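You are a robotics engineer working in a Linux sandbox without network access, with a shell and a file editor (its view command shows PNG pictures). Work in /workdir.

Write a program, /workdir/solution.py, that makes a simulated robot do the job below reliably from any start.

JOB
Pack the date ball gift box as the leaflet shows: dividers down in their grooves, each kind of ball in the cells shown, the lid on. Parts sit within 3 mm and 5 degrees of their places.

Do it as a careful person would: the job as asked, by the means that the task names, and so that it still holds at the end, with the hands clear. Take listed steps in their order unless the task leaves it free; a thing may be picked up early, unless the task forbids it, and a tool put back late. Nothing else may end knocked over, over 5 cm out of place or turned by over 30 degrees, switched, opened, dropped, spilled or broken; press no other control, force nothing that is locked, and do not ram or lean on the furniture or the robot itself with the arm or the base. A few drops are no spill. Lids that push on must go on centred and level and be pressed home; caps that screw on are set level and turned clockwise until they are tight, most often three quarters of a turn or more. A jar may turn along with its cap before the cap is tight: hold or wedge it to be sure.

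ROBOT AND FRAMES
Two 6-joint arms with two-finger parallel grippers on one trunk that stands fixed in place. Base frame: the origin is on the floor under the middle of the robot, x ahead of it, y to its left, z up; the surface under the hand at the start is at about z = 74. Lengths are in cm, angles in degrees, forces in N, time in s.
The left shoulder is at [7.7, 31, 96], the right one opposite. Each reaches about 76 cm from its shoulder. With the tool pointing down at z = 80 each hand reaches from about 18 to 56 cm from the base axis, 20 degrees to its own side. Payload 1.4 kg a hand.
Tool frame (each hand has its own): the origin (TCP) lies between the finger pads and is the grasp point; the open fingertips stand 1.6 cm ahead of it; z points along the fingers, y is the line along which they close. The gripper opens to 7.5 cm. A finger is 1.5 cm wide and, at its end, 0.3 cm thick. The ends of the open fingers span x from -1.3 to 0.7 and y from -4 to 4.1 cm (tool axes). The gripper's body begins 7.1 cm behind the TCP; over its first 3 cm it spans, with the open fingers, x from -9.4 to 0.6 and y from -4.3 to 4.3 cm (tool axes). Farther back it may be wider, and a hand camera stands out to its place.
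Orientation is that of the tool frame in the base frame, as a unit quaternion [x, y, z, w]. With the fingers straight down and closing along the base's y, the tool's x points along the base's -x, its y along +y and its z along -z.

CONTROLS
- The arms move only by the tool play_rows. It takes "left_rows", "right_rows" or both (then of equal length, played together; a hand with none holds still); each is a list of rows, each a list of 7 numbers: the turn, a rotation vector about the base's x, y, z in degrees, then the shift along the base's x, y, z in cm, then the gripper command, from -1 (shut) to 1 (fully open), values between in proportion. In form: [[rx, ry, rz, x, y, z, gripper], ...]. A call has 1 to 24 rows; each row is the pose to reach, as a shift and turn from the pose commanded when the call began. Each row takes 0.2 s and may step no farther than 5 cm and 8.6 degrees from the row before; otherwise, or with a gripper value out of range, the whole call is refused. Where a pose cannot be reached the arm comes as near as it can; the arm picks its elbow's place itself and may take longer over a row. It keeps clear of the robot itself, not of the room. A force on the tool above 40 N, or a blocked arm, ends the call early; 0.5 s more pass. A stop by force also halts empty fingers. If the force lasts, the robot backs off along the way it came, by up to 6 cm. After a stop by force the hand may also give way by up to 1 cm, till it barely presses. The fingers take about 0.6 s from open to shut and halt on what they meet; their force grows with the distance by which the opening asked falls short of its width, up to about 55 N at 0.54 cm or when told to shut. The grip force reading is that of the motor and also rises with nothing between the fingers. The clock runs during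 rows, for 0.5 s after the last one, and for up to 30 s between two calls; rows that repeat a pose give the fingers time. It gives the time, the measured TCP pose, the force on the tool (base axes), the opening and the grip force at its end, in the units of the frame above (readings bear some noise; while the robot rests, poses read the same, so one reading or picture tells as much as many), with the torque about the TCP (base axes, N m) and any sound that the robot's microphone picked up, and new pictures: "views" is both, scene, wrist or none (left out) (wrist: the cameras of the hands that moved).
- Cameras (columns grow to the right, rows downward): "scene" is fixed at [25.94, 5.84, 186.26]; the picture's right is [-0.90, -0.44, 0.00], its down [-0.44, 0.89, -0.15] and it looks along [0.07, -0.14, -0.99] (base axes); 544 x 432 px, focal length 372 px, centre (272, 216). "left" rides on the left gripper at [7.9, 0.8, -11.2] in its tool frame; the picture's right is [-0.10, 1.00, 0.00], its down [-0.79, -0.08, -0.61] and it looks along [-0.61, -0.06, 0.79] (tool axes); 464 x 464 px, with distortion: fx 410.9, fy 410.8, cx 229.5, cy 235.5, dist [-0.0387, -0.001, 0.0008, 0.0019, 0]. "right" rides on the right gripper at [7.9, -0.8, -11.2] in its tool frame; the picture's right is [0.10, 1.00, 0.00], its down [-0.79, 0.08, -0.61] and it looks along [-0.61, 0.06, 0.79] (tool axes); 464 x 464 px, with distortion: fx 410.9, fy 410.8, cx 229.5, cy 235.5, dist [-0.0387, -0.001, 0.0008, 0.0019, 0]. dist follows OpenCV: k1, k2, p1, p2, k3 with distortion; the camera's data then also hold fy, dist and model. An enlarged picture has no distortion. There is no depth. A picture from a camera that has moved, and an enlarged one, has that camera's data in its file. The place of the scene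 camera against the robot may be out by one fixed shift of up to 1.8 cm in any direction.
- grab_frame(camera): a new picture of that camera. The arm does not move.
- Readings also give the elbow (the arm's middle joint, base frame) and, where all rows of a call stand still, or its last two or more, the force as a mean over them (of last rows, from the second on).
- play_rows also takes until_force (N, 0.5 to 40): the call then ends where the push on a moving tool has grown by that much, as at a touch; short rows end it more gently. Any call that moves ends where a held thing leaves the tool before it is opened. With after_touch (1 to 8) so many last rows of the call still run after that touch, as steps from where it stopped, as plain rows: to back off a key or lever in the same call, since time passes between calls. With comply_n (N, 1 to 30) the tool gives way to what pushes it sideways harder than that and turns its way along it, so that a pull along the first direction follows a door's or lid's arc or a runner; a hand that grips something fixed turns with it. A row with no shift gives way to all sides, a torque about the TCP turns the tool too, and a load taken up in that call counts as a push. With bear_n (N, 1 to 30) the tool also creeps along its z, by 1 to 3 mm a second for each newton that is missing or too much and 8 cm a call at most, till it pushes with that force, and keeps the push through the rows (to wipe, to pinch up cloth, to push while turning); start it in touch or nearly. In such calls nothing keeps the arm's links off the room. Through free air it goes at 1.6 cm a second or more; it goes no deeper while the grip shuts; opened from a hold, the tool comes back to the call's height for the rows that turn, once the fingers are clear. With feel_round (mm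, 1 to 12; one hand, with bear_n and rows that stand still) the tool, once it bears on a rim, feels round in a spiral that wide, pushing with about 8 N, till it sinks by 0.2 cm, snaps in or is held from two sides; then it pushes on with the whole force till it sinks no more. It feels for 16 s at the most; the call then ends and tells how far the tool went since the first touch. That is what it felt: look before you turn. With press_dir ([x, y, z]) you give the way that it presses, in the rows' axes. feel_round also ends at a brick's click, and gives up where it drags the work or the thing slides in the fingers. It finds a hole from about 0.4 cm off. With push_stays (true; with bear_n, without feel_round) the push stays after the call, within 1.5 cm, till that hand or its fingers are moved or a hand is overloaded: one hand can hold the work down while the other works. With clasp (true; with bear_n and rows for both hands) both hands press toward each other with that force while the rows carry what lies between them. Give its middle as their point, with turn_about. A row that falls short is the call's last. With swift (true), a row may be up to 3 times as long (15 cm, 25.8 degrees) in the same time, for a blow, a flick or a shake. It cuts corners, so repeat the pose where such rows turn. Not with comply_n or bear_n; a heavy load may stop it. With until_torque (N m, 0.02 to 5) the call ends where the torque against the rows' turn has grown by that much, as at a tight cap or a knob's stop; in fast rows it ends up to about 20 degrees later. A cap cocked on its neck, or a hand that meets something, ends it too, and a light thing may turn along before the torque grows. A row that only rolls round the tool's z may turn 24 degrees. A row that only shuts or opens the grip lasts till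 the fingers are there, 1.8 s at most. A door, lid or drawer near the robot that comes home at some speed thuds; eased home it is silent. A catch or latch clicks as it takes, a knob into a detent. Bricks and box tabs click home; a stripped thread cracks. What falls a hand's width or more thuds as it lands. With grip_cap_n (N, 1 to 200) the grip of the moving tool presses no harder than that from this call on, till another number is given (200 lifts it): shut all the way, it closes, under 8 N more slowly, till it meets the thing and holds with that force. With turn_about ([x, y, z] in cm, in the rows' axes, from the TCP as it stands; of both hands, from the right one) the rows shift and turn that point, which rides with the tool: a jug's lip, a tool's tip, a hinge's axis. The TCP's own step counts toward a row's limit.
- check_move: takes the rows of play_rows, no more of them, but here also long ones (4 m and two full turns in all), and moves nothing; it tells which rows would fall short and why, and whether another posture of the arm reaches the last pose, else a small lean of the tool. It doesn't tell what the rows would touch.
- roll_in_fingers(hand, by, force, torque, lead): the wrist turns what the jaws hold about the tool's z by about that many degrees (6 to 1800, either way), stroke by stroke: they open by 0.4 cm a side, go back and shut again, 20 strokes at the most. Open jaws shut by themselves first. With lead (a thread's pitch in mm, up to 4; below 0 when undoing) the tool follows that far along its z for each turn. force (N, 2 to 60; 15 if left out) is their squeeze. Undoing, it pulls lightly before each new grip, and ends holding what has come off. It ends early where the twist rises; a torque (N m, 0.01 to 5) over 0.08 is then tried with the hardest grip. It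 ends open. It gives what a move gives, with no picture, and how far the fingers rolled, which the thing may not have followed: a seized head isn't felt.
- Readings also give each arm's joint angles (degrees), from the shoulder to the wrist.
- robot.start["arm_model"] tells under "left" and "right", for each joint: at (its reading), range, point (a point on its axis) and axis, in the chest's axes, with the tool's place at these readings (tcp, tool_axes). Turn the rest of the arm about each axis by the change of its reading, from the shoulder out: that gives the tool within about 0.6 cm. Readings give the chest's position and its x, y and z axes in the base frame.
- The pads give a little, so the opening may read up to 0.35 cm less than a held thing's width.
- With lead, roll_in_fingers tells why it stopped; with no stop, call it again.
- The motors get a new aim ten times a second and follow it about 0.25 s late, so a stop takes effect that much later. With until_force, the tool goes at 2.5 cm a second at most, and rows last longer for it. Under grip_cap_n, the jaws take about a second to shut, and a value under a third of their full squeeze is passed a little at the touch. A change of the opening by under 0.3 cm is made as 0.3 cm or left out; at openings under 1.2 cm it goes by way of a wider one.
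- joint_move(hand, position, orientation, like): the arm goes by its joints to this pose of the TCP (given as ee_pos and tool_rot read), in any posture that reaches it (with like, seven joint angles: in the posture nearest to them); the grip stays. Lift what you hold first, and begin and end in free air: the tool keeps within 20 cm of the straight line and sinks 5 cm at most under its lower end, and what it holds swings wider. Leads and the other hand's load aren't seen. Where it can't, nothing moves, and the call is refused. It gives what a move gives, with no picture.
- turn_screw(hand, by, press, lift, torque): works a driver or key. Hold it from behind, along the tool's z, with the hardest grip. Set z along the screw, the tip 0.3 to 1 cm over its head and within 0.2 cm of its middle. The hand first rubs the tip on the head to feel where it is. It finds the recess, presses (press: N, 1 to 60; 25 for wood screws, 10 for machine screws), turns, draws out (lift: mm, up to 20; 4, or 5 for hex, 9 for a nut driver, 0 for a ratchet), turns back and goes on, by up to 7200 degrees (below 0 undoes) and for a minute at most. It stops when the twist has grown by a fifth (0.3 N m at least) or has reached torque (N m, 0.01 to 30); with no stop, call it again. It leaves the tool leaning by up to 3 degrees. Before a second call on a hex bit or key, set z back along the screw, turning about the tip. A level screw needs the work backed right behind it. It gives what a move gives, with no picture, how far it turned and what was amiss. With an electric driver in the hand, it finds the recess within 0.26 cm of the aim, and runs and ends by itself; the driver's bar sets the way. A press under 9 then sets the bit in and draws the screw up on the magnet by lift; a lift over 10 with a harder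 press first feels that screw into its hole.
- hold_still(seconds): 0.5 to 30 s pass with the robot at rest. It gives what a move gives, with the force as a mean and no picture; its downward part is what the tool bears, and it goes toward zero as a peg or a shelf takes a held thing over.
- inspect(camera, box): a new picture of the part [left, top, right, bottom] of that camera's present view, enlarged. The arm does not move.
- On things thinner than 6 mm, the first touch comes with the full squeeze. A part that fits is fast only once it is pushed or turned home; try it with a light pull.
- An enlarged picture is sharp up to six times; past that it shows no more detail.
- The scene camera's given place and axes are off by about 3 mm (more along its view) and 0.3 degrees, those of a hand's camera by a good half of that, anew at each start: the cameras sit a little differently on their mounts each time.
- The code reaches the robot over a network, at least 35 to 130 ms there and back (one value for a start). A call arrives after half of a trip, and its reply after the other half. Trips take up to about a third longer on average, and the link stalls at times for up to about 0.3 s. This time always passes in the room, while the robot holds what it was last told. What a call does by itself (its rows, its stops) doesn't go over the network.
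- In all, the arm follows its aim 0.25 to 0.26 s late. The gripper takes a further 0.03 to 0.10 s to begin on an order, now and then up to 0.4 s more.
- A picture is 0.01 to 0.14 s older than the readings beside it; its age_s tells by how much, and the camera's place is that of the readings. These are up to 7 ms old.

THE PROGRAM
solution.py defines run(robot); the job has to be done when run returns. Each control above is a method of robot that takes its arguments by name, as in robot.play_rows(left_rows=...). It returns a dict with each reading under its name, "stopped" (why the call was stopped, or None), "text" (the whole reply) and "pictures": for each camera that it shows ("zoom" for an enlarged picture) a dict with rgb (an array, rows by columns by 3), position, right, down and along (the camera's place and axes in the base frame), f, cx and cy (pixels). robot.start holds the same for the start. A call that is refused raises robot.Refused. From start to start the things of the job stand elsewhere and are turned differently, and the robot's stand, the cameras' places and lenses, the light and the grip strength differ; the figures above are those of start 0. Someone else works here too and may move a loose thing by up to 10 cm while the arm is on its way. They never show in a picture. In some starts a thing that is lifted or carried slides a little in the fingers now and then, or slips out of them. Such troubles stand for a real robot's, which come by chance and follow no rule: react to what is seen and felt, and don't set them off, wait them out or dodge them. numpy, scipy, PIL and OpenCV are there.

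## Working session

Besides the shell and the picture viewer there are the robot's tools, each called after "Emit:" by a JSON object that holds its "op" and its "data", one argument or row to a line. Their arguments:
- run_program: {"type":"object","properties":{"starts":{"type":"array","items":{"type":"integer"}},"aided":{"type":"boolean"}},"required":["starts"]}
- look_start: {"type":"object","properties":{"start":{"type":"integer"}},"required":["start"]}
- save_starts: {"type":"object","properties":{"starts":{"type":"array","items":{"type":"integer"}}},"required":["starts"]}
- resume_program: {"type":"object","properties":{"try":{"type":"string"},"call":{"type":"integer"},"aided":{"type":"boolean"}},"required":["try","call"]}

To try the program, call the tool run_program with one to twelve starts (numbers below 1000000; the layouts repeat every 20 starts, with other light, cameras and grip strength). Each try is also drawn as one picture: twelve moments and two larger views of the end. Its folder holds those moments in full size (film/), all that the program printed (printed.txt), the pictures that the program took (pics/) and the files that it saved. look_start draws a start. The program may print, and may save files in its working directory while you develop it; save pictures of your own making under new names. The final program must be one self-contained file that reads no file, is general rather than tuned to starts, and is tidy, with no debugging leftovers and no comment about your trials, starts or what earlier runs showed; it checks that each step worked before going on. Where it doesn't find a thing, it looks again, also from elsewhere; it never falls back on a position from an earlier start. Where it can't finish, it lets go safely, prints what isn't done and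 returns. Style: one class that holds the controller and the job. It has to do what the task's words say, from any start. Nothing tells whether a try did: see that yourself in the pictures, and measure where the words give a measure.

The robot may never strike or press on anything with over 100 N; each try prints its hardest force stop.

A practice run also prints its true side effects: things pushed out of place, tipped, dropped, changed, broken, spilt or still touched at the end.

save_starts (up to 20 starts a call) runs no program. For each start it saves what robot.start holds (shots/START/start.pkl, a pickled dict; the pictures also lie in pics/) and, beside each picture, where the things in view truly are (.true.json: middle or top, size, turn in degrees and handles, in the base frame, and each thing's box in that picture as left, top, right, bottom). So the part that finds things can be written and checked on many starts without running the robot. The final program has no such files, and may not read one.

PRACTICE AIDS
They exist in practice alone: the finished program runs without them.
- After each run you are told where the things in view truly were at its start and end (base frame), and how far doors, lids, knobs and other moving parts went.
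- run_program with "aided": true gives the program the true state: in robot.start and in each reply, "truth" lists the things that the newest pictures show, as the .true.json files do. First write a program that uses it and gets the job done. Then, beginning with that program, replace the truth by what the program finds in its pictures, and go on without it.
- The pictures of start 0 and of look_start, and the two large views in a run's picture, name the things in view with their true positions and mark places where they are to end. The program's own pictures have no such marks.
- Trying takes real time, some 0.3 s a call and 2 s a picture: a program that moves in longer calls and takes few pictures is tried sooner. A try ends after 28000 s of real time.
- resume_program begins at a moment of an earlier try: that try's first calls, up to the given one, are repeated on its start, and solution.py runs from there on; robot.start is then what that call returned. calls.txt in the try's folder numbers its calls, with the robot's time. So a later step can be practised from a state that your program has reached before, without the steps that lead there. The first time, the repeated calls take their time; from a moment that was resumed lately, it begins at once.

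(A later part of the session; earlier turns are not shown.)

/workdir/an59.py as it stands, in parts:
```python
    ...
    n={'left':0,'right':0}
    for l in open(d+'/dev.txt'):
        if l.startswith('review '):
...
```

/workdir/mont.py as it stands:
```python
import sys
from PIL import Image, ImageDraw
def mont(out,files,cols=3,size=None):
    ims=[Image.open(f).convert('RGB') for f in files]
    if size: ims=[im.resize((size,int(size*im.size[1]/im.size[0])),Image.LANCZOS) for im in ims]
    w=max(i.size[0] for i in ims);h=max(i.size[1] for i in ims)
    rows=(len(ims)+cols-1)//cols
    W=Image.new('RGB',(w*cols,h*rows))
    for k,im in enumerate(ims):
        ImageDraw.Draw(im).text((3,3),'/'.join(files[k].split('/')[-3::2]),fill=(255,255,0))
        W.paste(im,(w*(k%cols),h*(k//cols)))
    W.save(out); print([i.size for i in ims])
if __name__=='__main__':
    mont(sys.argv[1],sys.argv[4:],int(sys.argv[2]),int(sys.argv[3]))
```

```bash
cd /workdir && python3 mont.py v/m.png 4 400 runs/056_start604/fit458.jpg runs/056_start616/fit412.jpg runs/056_start616/fit421.jpg runs/056_start618/fit406.jpg runs/056_start604/fit467.jpg runs/056_start616/fit431.jpg runs/056_start618/fit422.jpg runs/056_start621/fit398.jpg runs/056_start604/fit465.jpg runs/056_start616/fit419.jpg runs/056_start616/fit428.jpg runs/056_start618/fit419.jpg
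```

```text
[(400, 400), (400, 400), (400, 400), (400, 400), (400, 400), (400, 400), (400, 400), (400, 400), (400, 400), (400, 400), (400, 400), (400, 400)]
```

View /workdir/v/m.png

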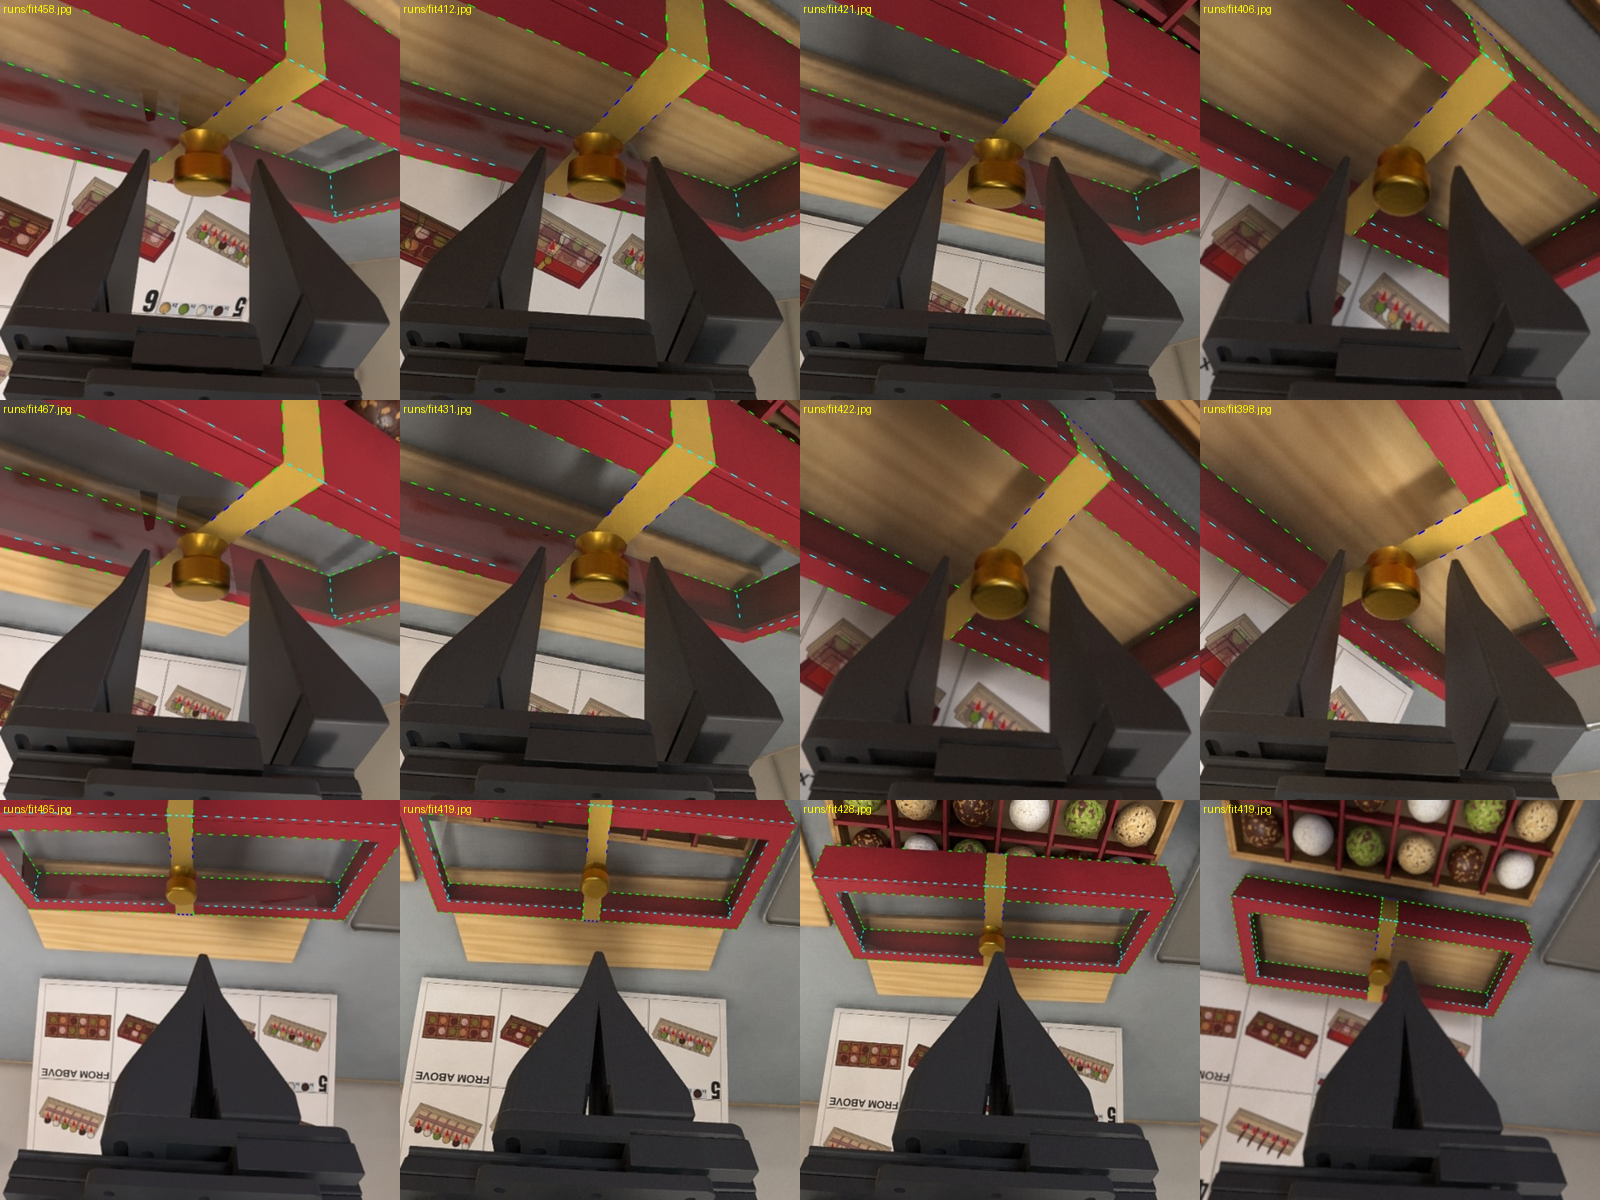

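```bash
cd /workdir && grep -l DROP runs/*/dev.txt | tr '\n' ' '; echo; for f in $(grep -l DROP runs/*/dev.txt | sed 's#/dev.txt##' | awk -F'[/_]' '!s[$2]++'); do echo $f; grep -h '^SCRIPT' $f/solution.py | cut -c1-400; done; grep -l "held thing left" runs/*/dev.txt | xargs grep -L DROP | tr '\n' ' '; echo; cat runs/05[06]_*/dev.txt | grep '^seat' | python3 -c "
import sys,re,numpy as np
np.set_printoptions(precision=2,suppress=True)
v=[np.array(re.findall(r'\[([^\]]*)\]',l)[0].split(),float).reshape(-1,3)[:,2] for l in sys.stdin]
for n in (2,4):
    a=np.array([x for x in v if len(x)==n]); print(n,len(a),'mean',np.percentile(a.mean(1),[0,5,50,95,100]),'max',np.percentile(a.max(1),[0,5,50,95,100]))"; cat runs/05[06]_*/dev.txt | grep '^bear' | awk '{print $2}' | sort -n | uniq -c | tr '\n' ';'
```

```text
runs/044_start45/dev.txt runs/046_start45/dev.txt runs/047_start45/dev.txt runs/049_start45/dev.txt 
runs/044_start45
SCRIPT="def jolt(part, d, yaw, frame=frame): part.local = frame(d) @ part.local @ frame(yaw=yaw); print('JOLT', part.name, d, yaw)\njolt(P.rack,(5,-8,0),12); jolt(P.box,(-4,8,0),-15); P.set_divider(5); P.survey()\nfor b in P.loose(): b.local[:2,3]+=(3,6)\nP.fill_row([0]); jolt(P.box,(6,-7,0),12); P.fill_row([1])\nfor cell,f in ((2,.3),(3,.7),(4,.9),(5,1.0),(6,.8),(7,.5),(9,.95)):\n    P.robot.drop
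runs/046_start45
SCRIPT="def jolt(part, d, yaw, frame=frame): part.local = frame(d) @ part.local @ frame(yaw=yaw); print('JOLT', part.name, d, yaw)\nP.rims=P.rims[:0]; P.survey()\nP.fill_row([8,9,10,11])\njolt(P.lid,(-3,9,0),-14); jolt(P.box,(4,8,0),10); P.robot.drop=.3\nP.close_lid(); P.withdraw()"
runs/047_start45
SCRIPT="def jolt(part, d, yaw, frame=frame): part.local = frame(d) @ part.local @ frame(yaw=yaw); print('JOLT', part.name, d, yaw)\nP.rims=P.rims[:0]; P.survey()\nP.fill_row([8,9,10,11])\njolt(P.lid,(-3,9,0),-14); jolt(P.box,(4,8,0),10); P.robot.drop=.3\nP.close_lid(); P.withdraw()"
runs/049_start45
SCRIPT="def jolt(part, d, yaw, frame=frame): part.local = frame(d) @ part.local @ frame(yaw=yaw); print('JOLT', part.name, d, yaw)\nP.rims=P.rims[:0]; P.survey()\nP.fill_row([8,9,10,11])\njolt(P.lid,(-3,9,0),-14); jolt(P.box,(4,8,0),10); P.robot.drop=.3\nP.close_lid(); P.withdraw()"
runs/028_start6/dev.txt runs/030_start6/dev.txt runs/031_start22/dev.txt runs/032_start22/dev.txt runs/034_start22/dev.txt runs/036_start22/dev.txt runs/038_start47/dev.txt runs/038_start50/dev.txt runs/041_start49/dev.txt runs/041_start64/dev.txt runs/056_start604/dev.txt runs/056_start616/dev.txt runs/056_start618/dev.txt 
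2 144 mean [-0.17 -0.07  0.01  0.03  0.05] max [-0.09  0.    0.03  0.07  0.15]
4 25 mean [-0.05 -0.04  0.    0.03  0.07] max [0.03 0.03 0.06 0.09 0.4 ]
    170 0;    423 2;      6 5;      3 8;      1 11;      1 14;      1 17;      1 20;      1 23;      2 26;      1 29;      1 32;
```

```bash
cd /workdir && ls && wc -l src/*.py && cat src/g_balls.py
```

```text
__pycache__
an1.py
an10.py
an11.py
an12.py
an13.py
an14.py
an15.py
an16.py
an16h.py
an17.py
an18.py
an19.py
an2.py
an20.py
an21.py
an22.py
an23.py
an24.py
an25.py
an26.py
an27.py
an28.py
an29.py
an3.py
an30.py
an31.py
an32.py
an33.py
an34.py
an35.py
an36.py
an4.py
an40.py
an41.py
an42.py
an43.py
an44.py
an45.py
an46.py
an47.py
an48.py
an49.py
an5.py
an50.py
an51.py
an52.py
an53.py
an54.py
an55.py
an56.py
an57.py
an58.py
an59.py
an6.py
an60.py
an7.py
an8.py
an9.py
build.py
dev.py
devtail.py
e1.py
e2.py
e3.py
e4.py
e5.py
ed.py
exp1.py
exp2.py
exp_drop.txt
exp_high.txt
final_051.py
final_055.py
fitlib.py
kin.py
lib.py
lint.py
mod.py
mont.py
pics
runs
s1.py
s2.py
shots
slides.py
solution.py
src
src_bak_026
src_bak_030
src_bak_038
src_bak_039
src_bak_049
src_bak_051
src_bak_055
start0
summ.py
t1.py
t2.py
t3.py
t_fall.py
t_gap.py
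t_scene.py
t_win.py
t_win2.py
t_win3.py
tones.npy
tr.py
tr2.py
v
vis.py
  249 src/a_geometry.py
  112 src/b_models.py
  261 src/c_vision.py
  143 src/cc_balls.py
   27 src/d_setup.py
  273 src/e_arms.py
  234 src/f_job.py
  312 src/g_balls.py
 1611 total
    # ------------------------------------------------------------ balls

    def read_leaflet(self):
        """The leaflet stands behind the lid; its picture from above is low on the right."""
        for spot in ((14, -13, 9), (14, -4, 10), (14, -22, 10), (16, -13, 16), (14, 8, 10)):
            self.face(self.right, self.lid.local[:3, 3] + spot, "leaflet", 30, 38)
            self.key = read_key(self.snap(self.right))
            if self.key:
                return
        raise RuntimeError("the leaflet could not be read")

    def room_at(self, points, over=False):
        """How far points are beside, or also over, the box, the lid and the leaflet's wedge behind the lid."""
        (u, v, w), (x, y, z) = (apply(inv(part.local), points).T for part in (self.box, self.lid))
        beside = np.maximum([abs(u) - 5.8, -x - 5.8], [abs(v) - 15, abs(y) - 15 - np.maximum(x - 3, 0)])
        return (np.maximum(beside, [w - RIM, z - LID_HEIGHT]) if over else beside).min(0)

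    def loose(self):
        return [ball for ball in self.balls if ball.parent is None]

    def missing(self):
        """The kinds of which the key has more than are mapped."""
        return list(Counter(self.key) - Counter(ball.kind for ball in self.balls))

    def survey(self):
        """Map the balls that lie about, looking to the left of the box and then all round till none is missing."""
        self.balls, self.left.opening = list(self.packed.values()), max(self.left.opening, BALL_OPENING)
        self.park(self.right)
        self.find(self.left, self.box)
        for spot in SURVEY_SPOTS:
            self.face(self.left, np.r_[self.box.local[:2, 3] + spot, BALL_Z], "box", 60, 40)
            view = self.snap(self.left)
            rims = spot_rims(view)
            self.rims = np.vstack([self.rims, rims[self.room_at(rims) > 4]])
            for seen in spot_balls(view):
                centre, as_knob = (at_height(view, project(view, seen)[0], z)[0] for z in (BALL_Z, BALL_Z + LID_HEIGHT))
                if self.room_at(centre) > 0 and self.room_at(as_knob) > -3:
                    self.balls = [ball for ball in self.balls if norm(pose_of(ball)[:3, 3] - centre) > 2.8]
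                    self.balls.append(body("ball", ball_shape(), frame(centre), kind=kind_of(view, seen)))
            if not self.missing():
                return
        self.rescue()

    def rescue(self):
        """A missing ball may have fallen into a cell. If that is not one for its kind, it is lifted out."""
        self.find(self.left, self.box)
        view, cells = self.snap(self.left), [cell for cell in range(len(CELLS)) if cell not in self.packed]
        traces = {cell: trace([view], apply(self.box.local, CELLS[cell]), (0.7, 0.7, 0.15)) for cell in cells}
        cell = max(cells, key=lambda cell: traces[cell][1][0])
        ball = body("ball", ball_shape(), frame(traces[cell][0]), kind=self.missing()[0])
        attach(ball, self.box, None)
        for _ in range(4):
            if not ((arm := self.gather(ball, cell, (-45, 45))) and self.clasp(arm, BALL_GRIP, 1.5, 3.45)):
                return
            if ball.kind == self.key[cell]:
                self.let_go(arm, ball, 0.5, self.box)
                return self.tend(arm, ball, cell)
            self.grip(arm, 3.75)
            self.sink(arm, -0.6 / forward(arm, arm.q)[1][5, SHOULDER])
            self.grip(arm, 0, grip_cap_n=BALL_GRIP)
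            ball.local = frame(CELLS[cell])
            self.back_off(arm, 6)
            if self.holds(arm):
                ball.parent, ball.local = arm.hand, frame((0, 0, FINGER_TIP))
                self.lay_down(arm, ball, self.free_spot(arm))
                return self.survey()
            self.watch(arm, ball, True)

    def distrust(self, grasp):
        """A cost for each time that a grasp like this one has failed."""
        return 20 * sum(norm(step[:3]) < 35 and norm(step[3:]) < 3 for step in (gap(T, grasp) for T in self.failures))

    def grasp_on(self, arm, centre, tilt):
        """The grasp on a ball with most room for the fingers and the sight, for the least turn; and what it costs."""
        others = np.array([ball.local[:3, 3] for ball in self.loose() if norm(ball.local[:3, 3] - centre) > 1])
        rims, options = self.rims[norm(self.rims - centre) < 5], []
        for turn_by in range(-90, 91, 15):
            grasp = holding(centre, BALL_IN_HAND, bearing(centre - arm.base) + turn_by, tilt)
            tips = (centre + np.outer((-2.6, -2, 2, 2.6), grasp[:3, 1]))[:, None]
            sight = np.linspace(centre - 0.5 * UP, (grasp @ arm.mount)[:3, 3], 20)
            rooms = (norm((tips - rims)[..., :2]) - 0.3, norm(tips - others.reshape(-1, 3)) - BALL_RADIUS,
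                     self.room_at(apply(grasp, OPEN_FINGERS), True), self.room_at(sight, True))
            cramped = max(0, -min(body_gap(arm, read_pose(arm, raised(grasp, height))) for height in (0, 3)))
            cost = 0.15 * abs(turn_by) + 40 * sum(1 - room.min(initial=1) for room in rooms) + 15 * cramped
            options.append((cost + self.distrust(grasp), turn_by, grasp))
        return next((grasp, cost) for cost, turn_by, grasp in sorted(options, key=lambda option: option[0])
                    if turn_by == 0 or self.miss(arm, grasp) < 0.3)

    def costs(self, arm, point, loose):
        """What each tilt costs an arm that holds a ball at this point, on the table or over the box."""
        costs = []
        for tilt in BALL_TILTS:
            straight = holding(point, BALL_IN_HAND, bearing(point - arm.base), tilt)
            grasp, cost = self.grasp_on(arm, point, tilt) if loose else (straight, self.distrust(straight))
            costs.append(cost + self.strain(arm, [grasp, raised(grasp, 3)], 85) + 0.4 * abs(tilt))
        return np.array(costs)

    def close_in(self, arm, ball, grasp):
        """Bring the open fingers round a ball, looking at it anew at each stop. Part of its outline may be hidden."""
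        mapped, sightings, arm.opening = ball.local[:3, 3].copy(), [], BALL_OPENING
        for back in (8, 3.5, 0, 0, 0):
            goal = frame(ball.local[:3, 3] - mapped) @ grasp @ frame((0, 0, -back))
            if not sightings:
                arrived = self.travel(arm, goal, "box", 85)
            elif len(sightings) < 3:
                arrived = self.move(arm, goal)
            elif (np.abs(apply(inv(arm.hand.local), ball.local[:3, 3]) - BALL_IN_HAND) > 0.22).any():
                arrived = self.nudge(arm, goal, BALL_IN_HAND[None], free=False)
            else:
                break
            view = self.snap(arm)
            seen = spot_balls(view, ball.local[:3, 3], 1.5 if sightings else 6)
            if not seen and (sightings or self.room_at(mapped) < 4):
                centre, match = trace([view], ball.local[:3, 3], (0.6, 0.6, 0.15) if sightings else (1.6, 1.6, 0.15))
                seen = [centre] if match[0] > 0.14 else []
            if not sightings:
                seen = [centre for centre in seen if kind_of(view, centre) == ball.kind and self.room_at(centre) > -1]
            if not (arrived and seen):
                self.back_off(arm)
                return False
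            sightings.append((view.pose[:3, 3], min(seen, key=lambda centre: norm(centre - ball.local[:3, 3]))))
            ball.local[:3, 3] = pinpoint(np.r_[sightings[-1][1][:2], BALL_Z], (9, 9, 0.5), sightings)
        return True

    def take_ball(self, arm, ball, tilt):
        """Lift a ball with a light grip. A way that fails is noted, so that others are tried first."""
        grasp = self.grasp_on(arm, ball.local[:3, 3], tilt)[0]
        if self.close_in(arm, ball, grasp) and self.clasp(arm, BALL_GRIP, 2.85, 3.45):
            spot = np.r_[apply(grasp, BALL_IN_HAND)[:2], ball.local[2, 3]]
            in_hand = apply(inv(arm.hand.local), ball.local[:3, 3]) * [1, 0, 1]
            ball.parent, ball.local = arm.hand, inv(holding((0, 0, 0), in_hand, 0, tilt))
            self.back_off(arm)
            if self.holds(arm):
                self.vacated.append(spot)
                return True
        self.failures.append(grasp)
        return False

    def lower_into(self, arm, part, cell, heading):
        """Bring a held ball, or the bare fingertips, over a cell till the tips are just clear of the dividers."""
        def entry():
            return frame((*CELLS[cell, :2], RIM + 0.2 - apply(inv(part.local), TIP_OUTLINE)[:, 2].min()), heading)
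        for _ in range(2):
            if self.bring(arm, part, entry(), entry()[:3, 3], arm.side * np.array([70, 55, 40, 85])):
                if self.line_up(arm, part, entry(), (0.1, 0.1, 1)):
                    self.sink(arm, self.landing(arm, part, entry())[0])
                    return self.holds(arm)
            if not self.holds(arm):
                return False
        self.failures.append(self.box.local @ entry() @ inv(part.local))
        return False

    def place_ball(self, arm, ball, tilt, cell):
        """Carry a ball over its cell and let it drop in. If the hand cannot get there, the ball is laid back."""
        if arm is self.right or self.right.site != "watch":
            self.park(self.other(arm))
        if not self.take_ball(arm, ball, tilt):
            return False
        heading = bearing(apply(self.box.local, CELLS[cell]) - arm.base) - yaw_of(self.box.local)
        if not self.lower_into(arm, ball, cell, heading):
            return self.holds(arm) and self.lay_down(arm, ball, self.vacated[-1])
        self.let_go(arm, ball, 0.55, self.box)
        return self.tend(arm, ball, cell)

    def tend(self, arm, ball, cell):
        """Look whether a ball lies in its cell. If it has rolled aside, ease it back to the middle."""
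        for tries_left in range(5, -1, -1):
            if arm:
                ball.local = frame(CELLS[cell])
                if not (self.watch(arm, ball, True) and ball.share > 0.45):
                    return False
            if not tries_left or norm((ball.local[:3, 3] - CELLS[cell])[:2]) < 0.2:
                break
            if arm := self.gather(ball, cell, range(-90, 90, 15)):
                self.let_go(arm, ball, 0.5, self.box)
        self.packed[cell] = ball
        self.balls = self.loose() + list(self.packed.values())
        return True

    def gather(self, ball, cell, headings):
        """Close the fingertips round a cell's middle, along the way that its ball lies off. Gives the arm used."""
        off, options = (ball.local[:3, 3] - CELLS[cell])[:2], []
        for arm, heading, tilt in product(self.arms, headings, BALL_TILTS):
            entry, hold = frame((*CELLS[cell, :2], RIM + 0.2), heading), holding((0, 0, 0), lowest_tip(tilt), 0, tilt)
            grasp = self.box.local @ entry @ hold
            cost = self.strain(arm, [grasp, raised(grasp, 3)], 85) + self.distrust(grasp)
            askew = wrap(heading + yaw_of(self.box.local) - bearing(self.box.local[:3, 3] - arm.base))
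            cost += 0.4 * abs(tilt) + 0.2 * abs(askew) + 100 * abs(off @ entry[:2, 0])
            options.append((cost, arm, entry, hold))
        _, arm, entry, hold = min(options, key=lambda option: option[0])
        self.grip(arm, 2 * (abs(off @ entry[:2, 1]) + BALL_RADIUS + 0.15))
        tips = body("fingertips", ball_shape(), inv(hold), arm.hand)
        if self.lower_into(arm, tips, cell, yaw_of(entry)):
            self.grip(arm, CAGE_OPENING, grip_cap_n=BALL_GRIP)
            return arm

    def free_spot(self, arm):
        """Of the spots where balls have lain, the one that suits this arm best."""
        def crowding(spot):
            return sum(max(0, 4.5 - norm(ball.local[:3, 3] - spot)) for ball in self.loose())
        return min(self.vacated, key=lambda spot: self.costs(arm, spot, True).min() + 100 * crowding(spot))

    def lay_down(self, arm, ball, spot):
        tilt = BALL_TILTS[self.costs(arm, spot, True).argmin()]
        goal = self.grasp_on(arm, spot + 0.15 * UP, tilt)[0] @ frame(BALL_IN_HAND - ball.local[:3, 3])
        self.park(self.other(arm))
        self.travel(arm, raised(goal, 1.5), "box", goal[2, 3] + 7)
        if not self.holds(arm):
            return False
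        self.move(arm, goal, free=False)
        self.let_go(arm, ball, 0.8, None)
        return True

    def best_relay(self, kind):
        """The cost, ball, tilt and spot with which the left hand best lays a ball of this kind out for the right."""
        spot, balls = self.free_spot(self.right), [ball for ball in self.loose() if ball.kind == kind]
        costs = np.array([self.costs(self.left, ball.local[:3, 3], True) for ball in balls])
        costs += self.costs(self.left, spot, True)
        return costs.min(), balls[costs.min(1).argmin()], BALL_TILTS[costs.min(0).argmin()], spot

    def relay(self, ball, tilt, spot):
        self.park(self.right)
        return self.take_ball(self.left, ball, tilt) and self.lay_down(self.left, ball, spot)

    def fill_cell(self, cells):
        """Go for one of these cells with the ball, hand and tilt that suit best. Tells whether that went well."""
        options = []
        for arm in self.arms:
            there = {cell: self.costs(arm, apply(self.box.local, CELLS[cell] + UP), False) for cell in cells}
            for ball in self.loose():
                if fitting := [cell for cell in cells if self.key[cell] == ball.kind]:
                    here = self.costs(arm, ball.local[:3, 3], True)
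                    far = 0.3 * norm(ball.local[:3, 3] - self.right.base)
                    options += [(cost + far, cost, arm, ball, tilt, cell) for cell in fitting
                                for cost, tilt in zip(np.maximum(here, there[cell]), BALL_TILTS)]
        if not options:
            return False
        _, cost, arm, ball, tilt, cell = min(options, key=lambda option: option[0])
        if cost > 50 and self.vacated:
            detour, *relay = self.best_relay(ball.kind)
            if detour < cost - 5:
                return self.relay(*relay)
        return self.place_ball(arm, ball, tilt, cell)

    def fill_row(self, row):
        for _ in range(20):
            if not (cells := [cell for cell in row if cell not in self.packed]):
                return
            if not self.fill_cell(cells):
                self.survey()
        raise RuntimeError("not all balls could be found and taken")

    def review(self):
        """Each hand looks over the cells once more: a ball may have rolled aside, or be gone, since it was put in."""
        for arm in self.arms:
            self.park(self.other(arm))
            self.find(arm, self.box)
            view = self.snap(arm)
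            view.pose = inv(self.box.local) @ view.pose
            for cell, ball in list(self.packed.items()):
                if rings(view, CELLS[cell], [BALL_RADIUS], 24)[1].all():
                    centre, match = trace([view], CELLS[cell], (0.7, 0.7, 0.02))
                    ball.local = frame(centre)
                    if match[0] < 0.12 or (norm(centre - CELLS[cell]) > 0.28 and not self.tend(None, ball, cell)):
                        del self.packed[cell]
            self.fill_row(range(len(CELLS)))

    # ------------------------------------------------------------ the whole job

    def prepare(self):
        """Find out how the cameras sit on the hands, where the box and the lid are, and what the leaflet shows."""
        for arm in self.arms:
            self.park(arm)
            arm.hand.mount = frame(-fingertip_shift([arm.lens, self.snap(arm)])) @ arm.mount
        self.find(self.right, self.box)
        self.lid.local[:2, 3] = self.box.local[:2, 3] + (16, 0)
        self.rack.local[:2, 3] = self.box.local[:2, 3] + (0, -22)
        self.find(self.right, self.lid)
        self.read_leaflet()
        self.park(self.right)
        self.find(self.left, self.box)

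    def withdraw(self):
        """Lay down what a hand still holds where it was taken, and clear both hands away."""
        for arm in sorted(self.arms, key=lambda one: one.pickup is not None):
            if arm.pickup is not None and arm.opening == 0 and self.holds(arm):
                if norm(gap(arm.pickup, arm.hand.local)[3:]) > 2.5:
                    self.travel(arm, raised(arm.pickup, 3), arm.site)
                    self.move(arm, raised(arm.pickup, 0.2), free=False)
                self.grip(arm, arm.hand.width + 1)
            self.park(arm)

    def pack(self):
        steps = [("looking the things over", self.prepare),
                 *((f"divider {k + 1}", partial(self.set_divider, k)) for k in range(6)),
                 ("finding the balls", self.survey),
                 ("the far row of balls", partial(self.fill_row, range(6))),
                 ("the near row of balls", partial(self.fill_row, range(6, 12))),
                 ("checking the balls", self.review),
                 ("the lid", self.close_lid)]
        try:
            while steps:
                steps[0][1]()
                steps.pop(0)
        except Exception as trouble:
            print(f"Stopped: {trouble}. Not done: {', '.join(name for name, _ in steps)}.")
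        with suppress(RuntimeError, self.robot.Refused):
            self.withdraw()


def run(robot):
    Packer(robot).pack()
```

```bash
cd /workdir && cat src/e_arms.py
```

```text
class Packer:
    """The controller and the job."""

    def __init__(self, robot):
        self.robot = robot
        self.left, self.right = self.arms = [make_arm(robot.start, name) for name in ("left", "right")]
        self.box = body("box", box_shape(), frame((38, -5, TABLE_Z)), slack=RESTING_SLACK)
        self.lid = body("lid", lid_shape(), frame((55, -5, TABLE_Z + LID_REST)), slack=RESTING_SLACK)
        self.rack = body("rack", rack_shape(), frame((39, -28, TABLE_Z)), slack=RESTING_SLACK)
        self.dividers = [body("short divider" if k else "long divider", divider_shape(k == 0),
                              frame((0, -k * RACK_PITCH, RACK_TOP)), self.rack, RACKED_SLACK) for k in range(6)]
        self.plate = body("plate", make_shape([block((0, PLATE_X), (-60, 60), (TABLE_Z, PLATE_Z), BLANK)]), frame())
        self.key = None                 # the kind of ball for each cell
        self.balls, self.packed = [], {}
        self.rims = np.zeros((0, 3))    # points on the tray's rim, which the fingers keep off
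        self.vacated = []               # spots where balls have lain
        self.failures = []              # poses of the hand that came to nothing

    # ------------------------------------------------------------ moving

    def other(self, arm):
        return self.left if arm is self.right else self.right

    def note(self, reply):
        for arm in self.arms:
            sense(arm, reply)
        return reply

    def play(self, arm, poses, **options):
        """Command these poses, a row each. Tells whether they were played to the end."""
        while len(poses):
            rows = [[*map(float, gap(arm.command, T)), 2 * arm.opening / FULL_OPENING - 1] for T in poses[:24]]
            reply = self.note(self.robot.play_rows(**{arm.name + "_rows": rows}, views="none", **options))
            arm.command, poses = poses[:24][-1], poses[24:]
            if reply["stopped"] or "out of reach" in reply["text"]:
                arm.command, arm.adrift = arm.read, True
                return False
        return True

    def grip(self, arm, opening, **cap):
        """Work the fingers. The joints are not led meanwhile, or they would creep on."""
        arm.opening = opening
        self.play(arm, paced(arm.command, [forward(arm, arm.q + arm.sag)[0]] * (8 if cap else 3)), **cap)

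    def drive(self, arm, path, free):
        """Take the joints along a path. Each is led by its dead band, which free moves measure."""
        heading, turning_point, commands = np.zeros(6), arm.q, []
        for last, q in zip([arm.q, *path], path):
            onward = np.where(np.abs(q - last) > 0.015, np.sign(q - last), heading)
            heading, turning_point = onward, np.where(onward != heading, last, turning_point)
            commands.append(q + arm.sag + heading * arm.drag)
        poses = [forward(arm, q)[0] for q in commands + [commands[-1]] * 2]
        if not self.play(arm, paced(arm.command, poses)):
            return False
        error = path[-1] - arm.q
        if free and arm.adrift:
            arm.command, arm.adrift = forward(arm, commands[-1] - error)[0], False
        elif free and np.abs(error).max() > 1.8:
            arm.adrift = True
        elif free:
            telling = (heading * (arm.q - turning_point) > 0.08) | (heading * error > 0)
            error = np.clip(error, -0.7, 0.7) * telling
            arm.sag = 0.98 * arm.sag + 0.3 * error
            arm.drag = np.clip(arm.drag + 0.2 * heading * error, 0.1, 1.8)
        return True

    def route(self, arm, goals, pace):
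        """Joint angles for straight lines through these poses of the hand, easing in at the last."""
        poses, last = [], arm.read
        for goal in goals:
            goal = read_pose(arm, goal)
            step = gap(last, goal)
            n = int(max(norm(step[3:]), norm(step[:3]) / 2.2) / pace) + 1
            poses += [moved(last, step * k / n) for k in range(1, n + 1)]
            last = goal
        poses[-1:] = [moved(last, -step / n * share) for share in (0.5, 0.2, 0.07, 0)]
        path = [arm.q]
        for T in poses:
            path.append(inverse(arm, T, path[-1])[0])
        return path[1:]

    def move(self, arm, goal, free=True):
        return self.drive(arm, self.route(arm, [goal], 2.5), free)

    def shift_joints(self, arm, step, free=True):
        """A small move of some joints. Those that have too short a way take a run-up; the shoulder ends sinking."""
        goal, heading = arm.q + step, np.sign(step)
        heading[SHOULDER] = abs(heading[SHOULDER])
        back = step - heading * np.maximum(heading * step, JOINT_RUN_UP)
        if np.abs(back).max() > 0.01:
            self.drive(arm, [arm.q + back], free)
        run = heading * np.maximum(heading * (goal - arm.q), 0)
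        return self.drive(arm, [arm.q + run * (1 - left ** 2) for left in np.linspace(1, 0, 8)[1:]], free)

    def sink(self, arm, angle):
        """Lower the hand by the shoulder alone, pushing a little harder where it stops short."""
        goal = arm.q[SHOULDER] + angle
        for extra in (0, 0.3, 0.7):
            if arm.q[SHOULDER] < goal - 0.25:
                self.shift_joints(arm, np.eye(6)[SHOULDER] * (goal + extra - arm.q[SHOULDER]), False)

    def nudge(self, arm, goal, points, levelling=0.5, free=True):
        """A fine move that brings these points of the hand where the goal has them, with as few joints as will do.

        What the shoulder alone could make good counts little. The points' differences in height count by levelling.
        """
        J, now = forward(arm, arm.q)[1], apply(arm.hand.local, points)
        effects = [J[3:] + np.radians(1) * np.cross(J[:3].T, r).T for r in now - arm.hand.local[:3, 3]]
        table = np.dstack([effects, apply(goal, points) - now])
        height = table[:, 2].mean(0)
        table = (table - table[..., SHOULDER, None] * height / height[SHOULDER]) * [[1], [1], [levelling]]
        table = np.vstack([*table, 0.4 * height, 0.03 * np.c_[J[:3], gap(arm.hand.local, goal)[:3]]])
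        options = []
        for used in product((0, 1), repeat=6):
            effect = table[:, :6] * used
            step = np.linalg.lstsq(effect, table[:, 6], rcond=None)[0] * used
            scatter = ((effect * (JOINT_SCATTER + 0.04 * np.abs(step))) ** 2).sum()
            options.append((norm(effect @ step - table[:, 6]) ** 2 + 0.7 * scatter, step))
        return self.shift_joints(arm, min(options[1:], key=lambda option: option[0])[1], free)

    def bear(self, arm, goal, force, point):
        """Push down at a point, on the way to a pose as read: each joint is led by as much as its load bends it."""
        J, q = forward(arm, arm.q)[1], inverse(arm, goal, arm.q, -5)[0]
        lever = (point - arm.hand.local[:3, 3]) / 100
        torques = np.degrees(J[3:].T @ -UP) / 100 + J[:3].T @ np.cross(lever, -UP)
        lead = np.degrees(force * torques / JOINT_STIFFNESS) + arm.drag * np.sign(np.round(q - arm.q, 1))
        steps = np.linspace(inverse(arm, arm.command, arm.q, -5)[0], q + arm.sag + lead, 5)[[1, 2, 3, 4, 4, 4]]
        return self.play(arm, paced(arm.command, [forward(arm, step)[0] for step in steps]))

    def travel(self, arm, goal, site, height=88.0):
        """Rise, cross to another site at a safe height, and sink to the goal.

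        Where the other arm is in the way, it is parked first. Where the trunk is, the hand goes outward first.
        """
        arm.site, arm.bias, other = site, arm.biases.get(site, arm.bias), self.other(arm)
        for outward in (0, 5):
            arm.hand.local = true_pose(arm, arm.read)
            start = frame((outward, 0, 0)) @ arm.hand.local
            way = [start] * bool(outward) + [raised(T, max(0, height - T[2, 3])) for T in (start, goal)]
            path = self.route(arm, way + [goal], 3.0)
            if other.site != "park" and min(arms_gap(arm, q, other, other.q) for q in path) < ARM_GAP / 2:
                self.park(other)
            if self.drive(arm, path, True):
                return True
            if body_gap(arm, arm.read) > 0:
                break
        return False

    def park(self, arm):
        if not any(self.travel(arm, tool_frame((25, 52 * arm.side, 100)), "park", height) for height in (98, 92, 95)):
            raise RuntimeError(f"the {arm.name} arm could not be cleared away")

    def miss(self, arm, goal):
        """How far the arm falls short of a pose."""
        return inverse(arm, read_pose(arm, goal), rest_angles(arm, goal), 4.0)[1]

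    def clearance(self, arm, goal, other_goal):
        """The gap between the arms when this one is at its goal and the other at the other."""
        other = self.other(arm)
        q, other_q = (inverse(one, T, rest_angles(one, T))[0] for one, T in ((arm, goal), (other, other_goal)))
        return arms_gap(arm, q, other, other_q)

    def strain(self, arm, poses, bend=95):
        """How ill these poses suit an arm: 100 and more is out of reach, and a stretched elbow is set less exactly."""
        reached = [inverse(arm, read_pose(arm, T), rest_angles(arm, T), 4.0) for T in poses]
        cramped = max(0, -min(body_gap(arm, read_pose(arm, T)) for T in poses))
        stretched = max(100 + miss if miss > 0.3 else max(0, bend - q[ELBOW]) for q, miss in reached)
        return stretched + cramped * (10 + 15 * cramped)

    # ------------------------------------------------------------ looking

    def view_of(self, arm, picture):
        arm.read = camera_frame(picture) @ inv(arm.mount)
        arm.q, arm.hand.local = inverse(arm, arm.read, arm.q, -5)[0], true_pose(arm, arm.read)
        hands = [a.hand for a in self.arms]
        held = [part for part in self.dividers + [self.lid] if any(part.parent is hand for hand in hands)]
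        return make_view(picture, arm.hand, hands, [self.plate, *held, *(ball for ball in self.balls if ball.parent)])

    def snap(self, arm):
        return self.view_of(arm, self.robot.grab_frame(camera=arm.name)["pictures"][arm.name])

    def zoom(self, arm, points, margin=1.5):
        """An enlarged picture of these points, with a margin in cm."""
        camera = aimed(arm.lens)
        pixels, depth = project(camera, points)
        half = min(np.ptp(pixels, axis=0).max() / 2 + margin * camera.f[0] / depth.min(), 231)
        middle = np.clip((pixels.min(0) + pixels.max(0)) / 2, half, 463 - half)
        reply = self.robot.inspect(camera=arm.name, box=[int(v) for v in np.r_[middle - half, middle + half]])
        return self.view_of(arm, reply["pictures"]["zoom"])

    def with_load(self, part):
        """A part, and the dividers and the lid that sit in or on it."""
        return [part] + [other for other in self.dividers + [self.lid] if other.parent is part]

    def settle(self, views, parts, reaches=(1.0, 0.5, 0.25, 0.15), least=0.55):
        """Fit models to pictures. Where all of them are well matched, learn from that where the hands are."""
        if parts[0] is self.box and parts[-1] is self.lid:
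            least *= WINDOW_LOSS
        bodies = parts + [view.eye for view in views]
        before = [b.local for b in bodies]
        fit(views, parts, reaches)
        if any(view.share < least or view.found < 25 for view in views):
            for b, local in zip(bodies, before):
                b.local = local
            return False
        for arm in self.arms:
            if any(view.eye is arm.hand for view in views):
                arm.bias = arm.biases[arm.site] = swing(arm, arm.read).T @ gap(arm.read, arm.hand.local)
        return True

    def recognise(self, arm, part, afar=False):
        """Find a part in the hand's picture. Close by, a small offset is the hand's error, a large one a moved part."""
        view, parts, expected = self.snap(arm), self.with_load(part), part.local
        hand, doubt = arm.hand.local, 0 if afar else 2.0 if arm.site in arm.biases else 6.0
        share, relative, load = 0.6, None, [p.local for p in parts[1:]]
        for span, turn_by, step in [(20, 30, 1.0)] if afar else [(5, 6, 0.7), (13, 35, 1.0)]:
            for _, pose in seek(aimed(view), parts, span, turn_by, step) if share < 0.7 else ():
                part.local = pose
                fit([view], parts, (1.6, 1.0, 0.5), rigid=True)
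                fit([view], parts, (1.0, 1.0, 0.5, 0.25))
                if view.share > share and view.found > 40:
                    share, relative, load = view.share, inv(arm.hand.local) @ part.local, [p.local for p in parts[1:]]
                for thing, local in zip([arm.hand] + parts, [hand, expected] + load):
                    thing.local = local
        if relative is None:
            return False
        level = np.r_[np.degrees(np.cross((hand @ relative)[:3, 2], UP)), 0, 0, 0]
        seen = moved(hand, level) @ relative
        if part.slack == FALLEN_SLACK:
            part.local = hand @ relative
        elif norm(seen[:2, 3] - expected[:2, 3]) > doubt or abs(yaw_of(seen) - yaw_of(expected)) > 1 + 1.5 * doubt:
            part.local = frame((*seen[:2, 3], expected[2, 3]), yaw_of(seen))
        arm.hand.local = part.local @ inv(relative)
        if not self.settle([view], parts, (0.3, 0.15)):
            part.local, arm.hand.local = expected, hand
            return False
        part.seen = True
        return True

    def outlook(self, arm, target, angles, others=()):
        """The first pose, of (bearing, elevation, range), that sees the target, clear of the other hand's poses."""
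        options = []
        for heading, elevation, distance in angles:
            T = viewpoint(arm, target, heading, elevation, distance)
            crowding = max(0, 1 - body_gap(arm, T), *[ARM_GAP - self.clearance(arm, T, other) for other in others])
            hidden = 0.1 * overhang(arm, T, (max(target[0], self.box.local[0, 3]) - 7, 0, TABLE_Z))
            options.append((0.05 * self.strain(arm, [T], 40) + crowding + hidden, T))
            if options[-1][0] == 0:
                break
        return min(options, key=lambda option: option[0])[1]

    def face(self, arm, target, site, elevation, distance):
        """Turn the hand's camera on a target, from straight behind it if the arm reaches that."""
        radial = bearing(target - arm.base)
        angles = [(share * radial, elevation + more, distance - abs(more) / 4)
                  for more in (0, -8, -16, 10, 20) for share in (0, 0.5, 1)]
        self.travel(arm, self.outlook(arm, target, angles), site)

    def find(self, arm, part):
        """Look at a whole part from close by, so that the hand knows where it is. If need be, search from afar."""
        centre = part.shape.points.mean(0)
        for shift in [None] * part.seen + [(0, 0, 0), (0, -13, 0), (0, 13, 0), (-8, 0, 0), (8, 0, 0)]:
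            if shift:
                guess, part.local = part.local, frame(shift) @ part.local
                self.face(arm, apply(part.local, centre), "afar", 50, 46)
                if not self.recognise(arm, part, True):
                    part.local = guess
                    continue
            self.face(arm, apply(part.local, centre), part.name, 60, 35)
            if self.recognise(arm, part):
                return
        raise RuntimeError(f"the {part.name} was not found")
```

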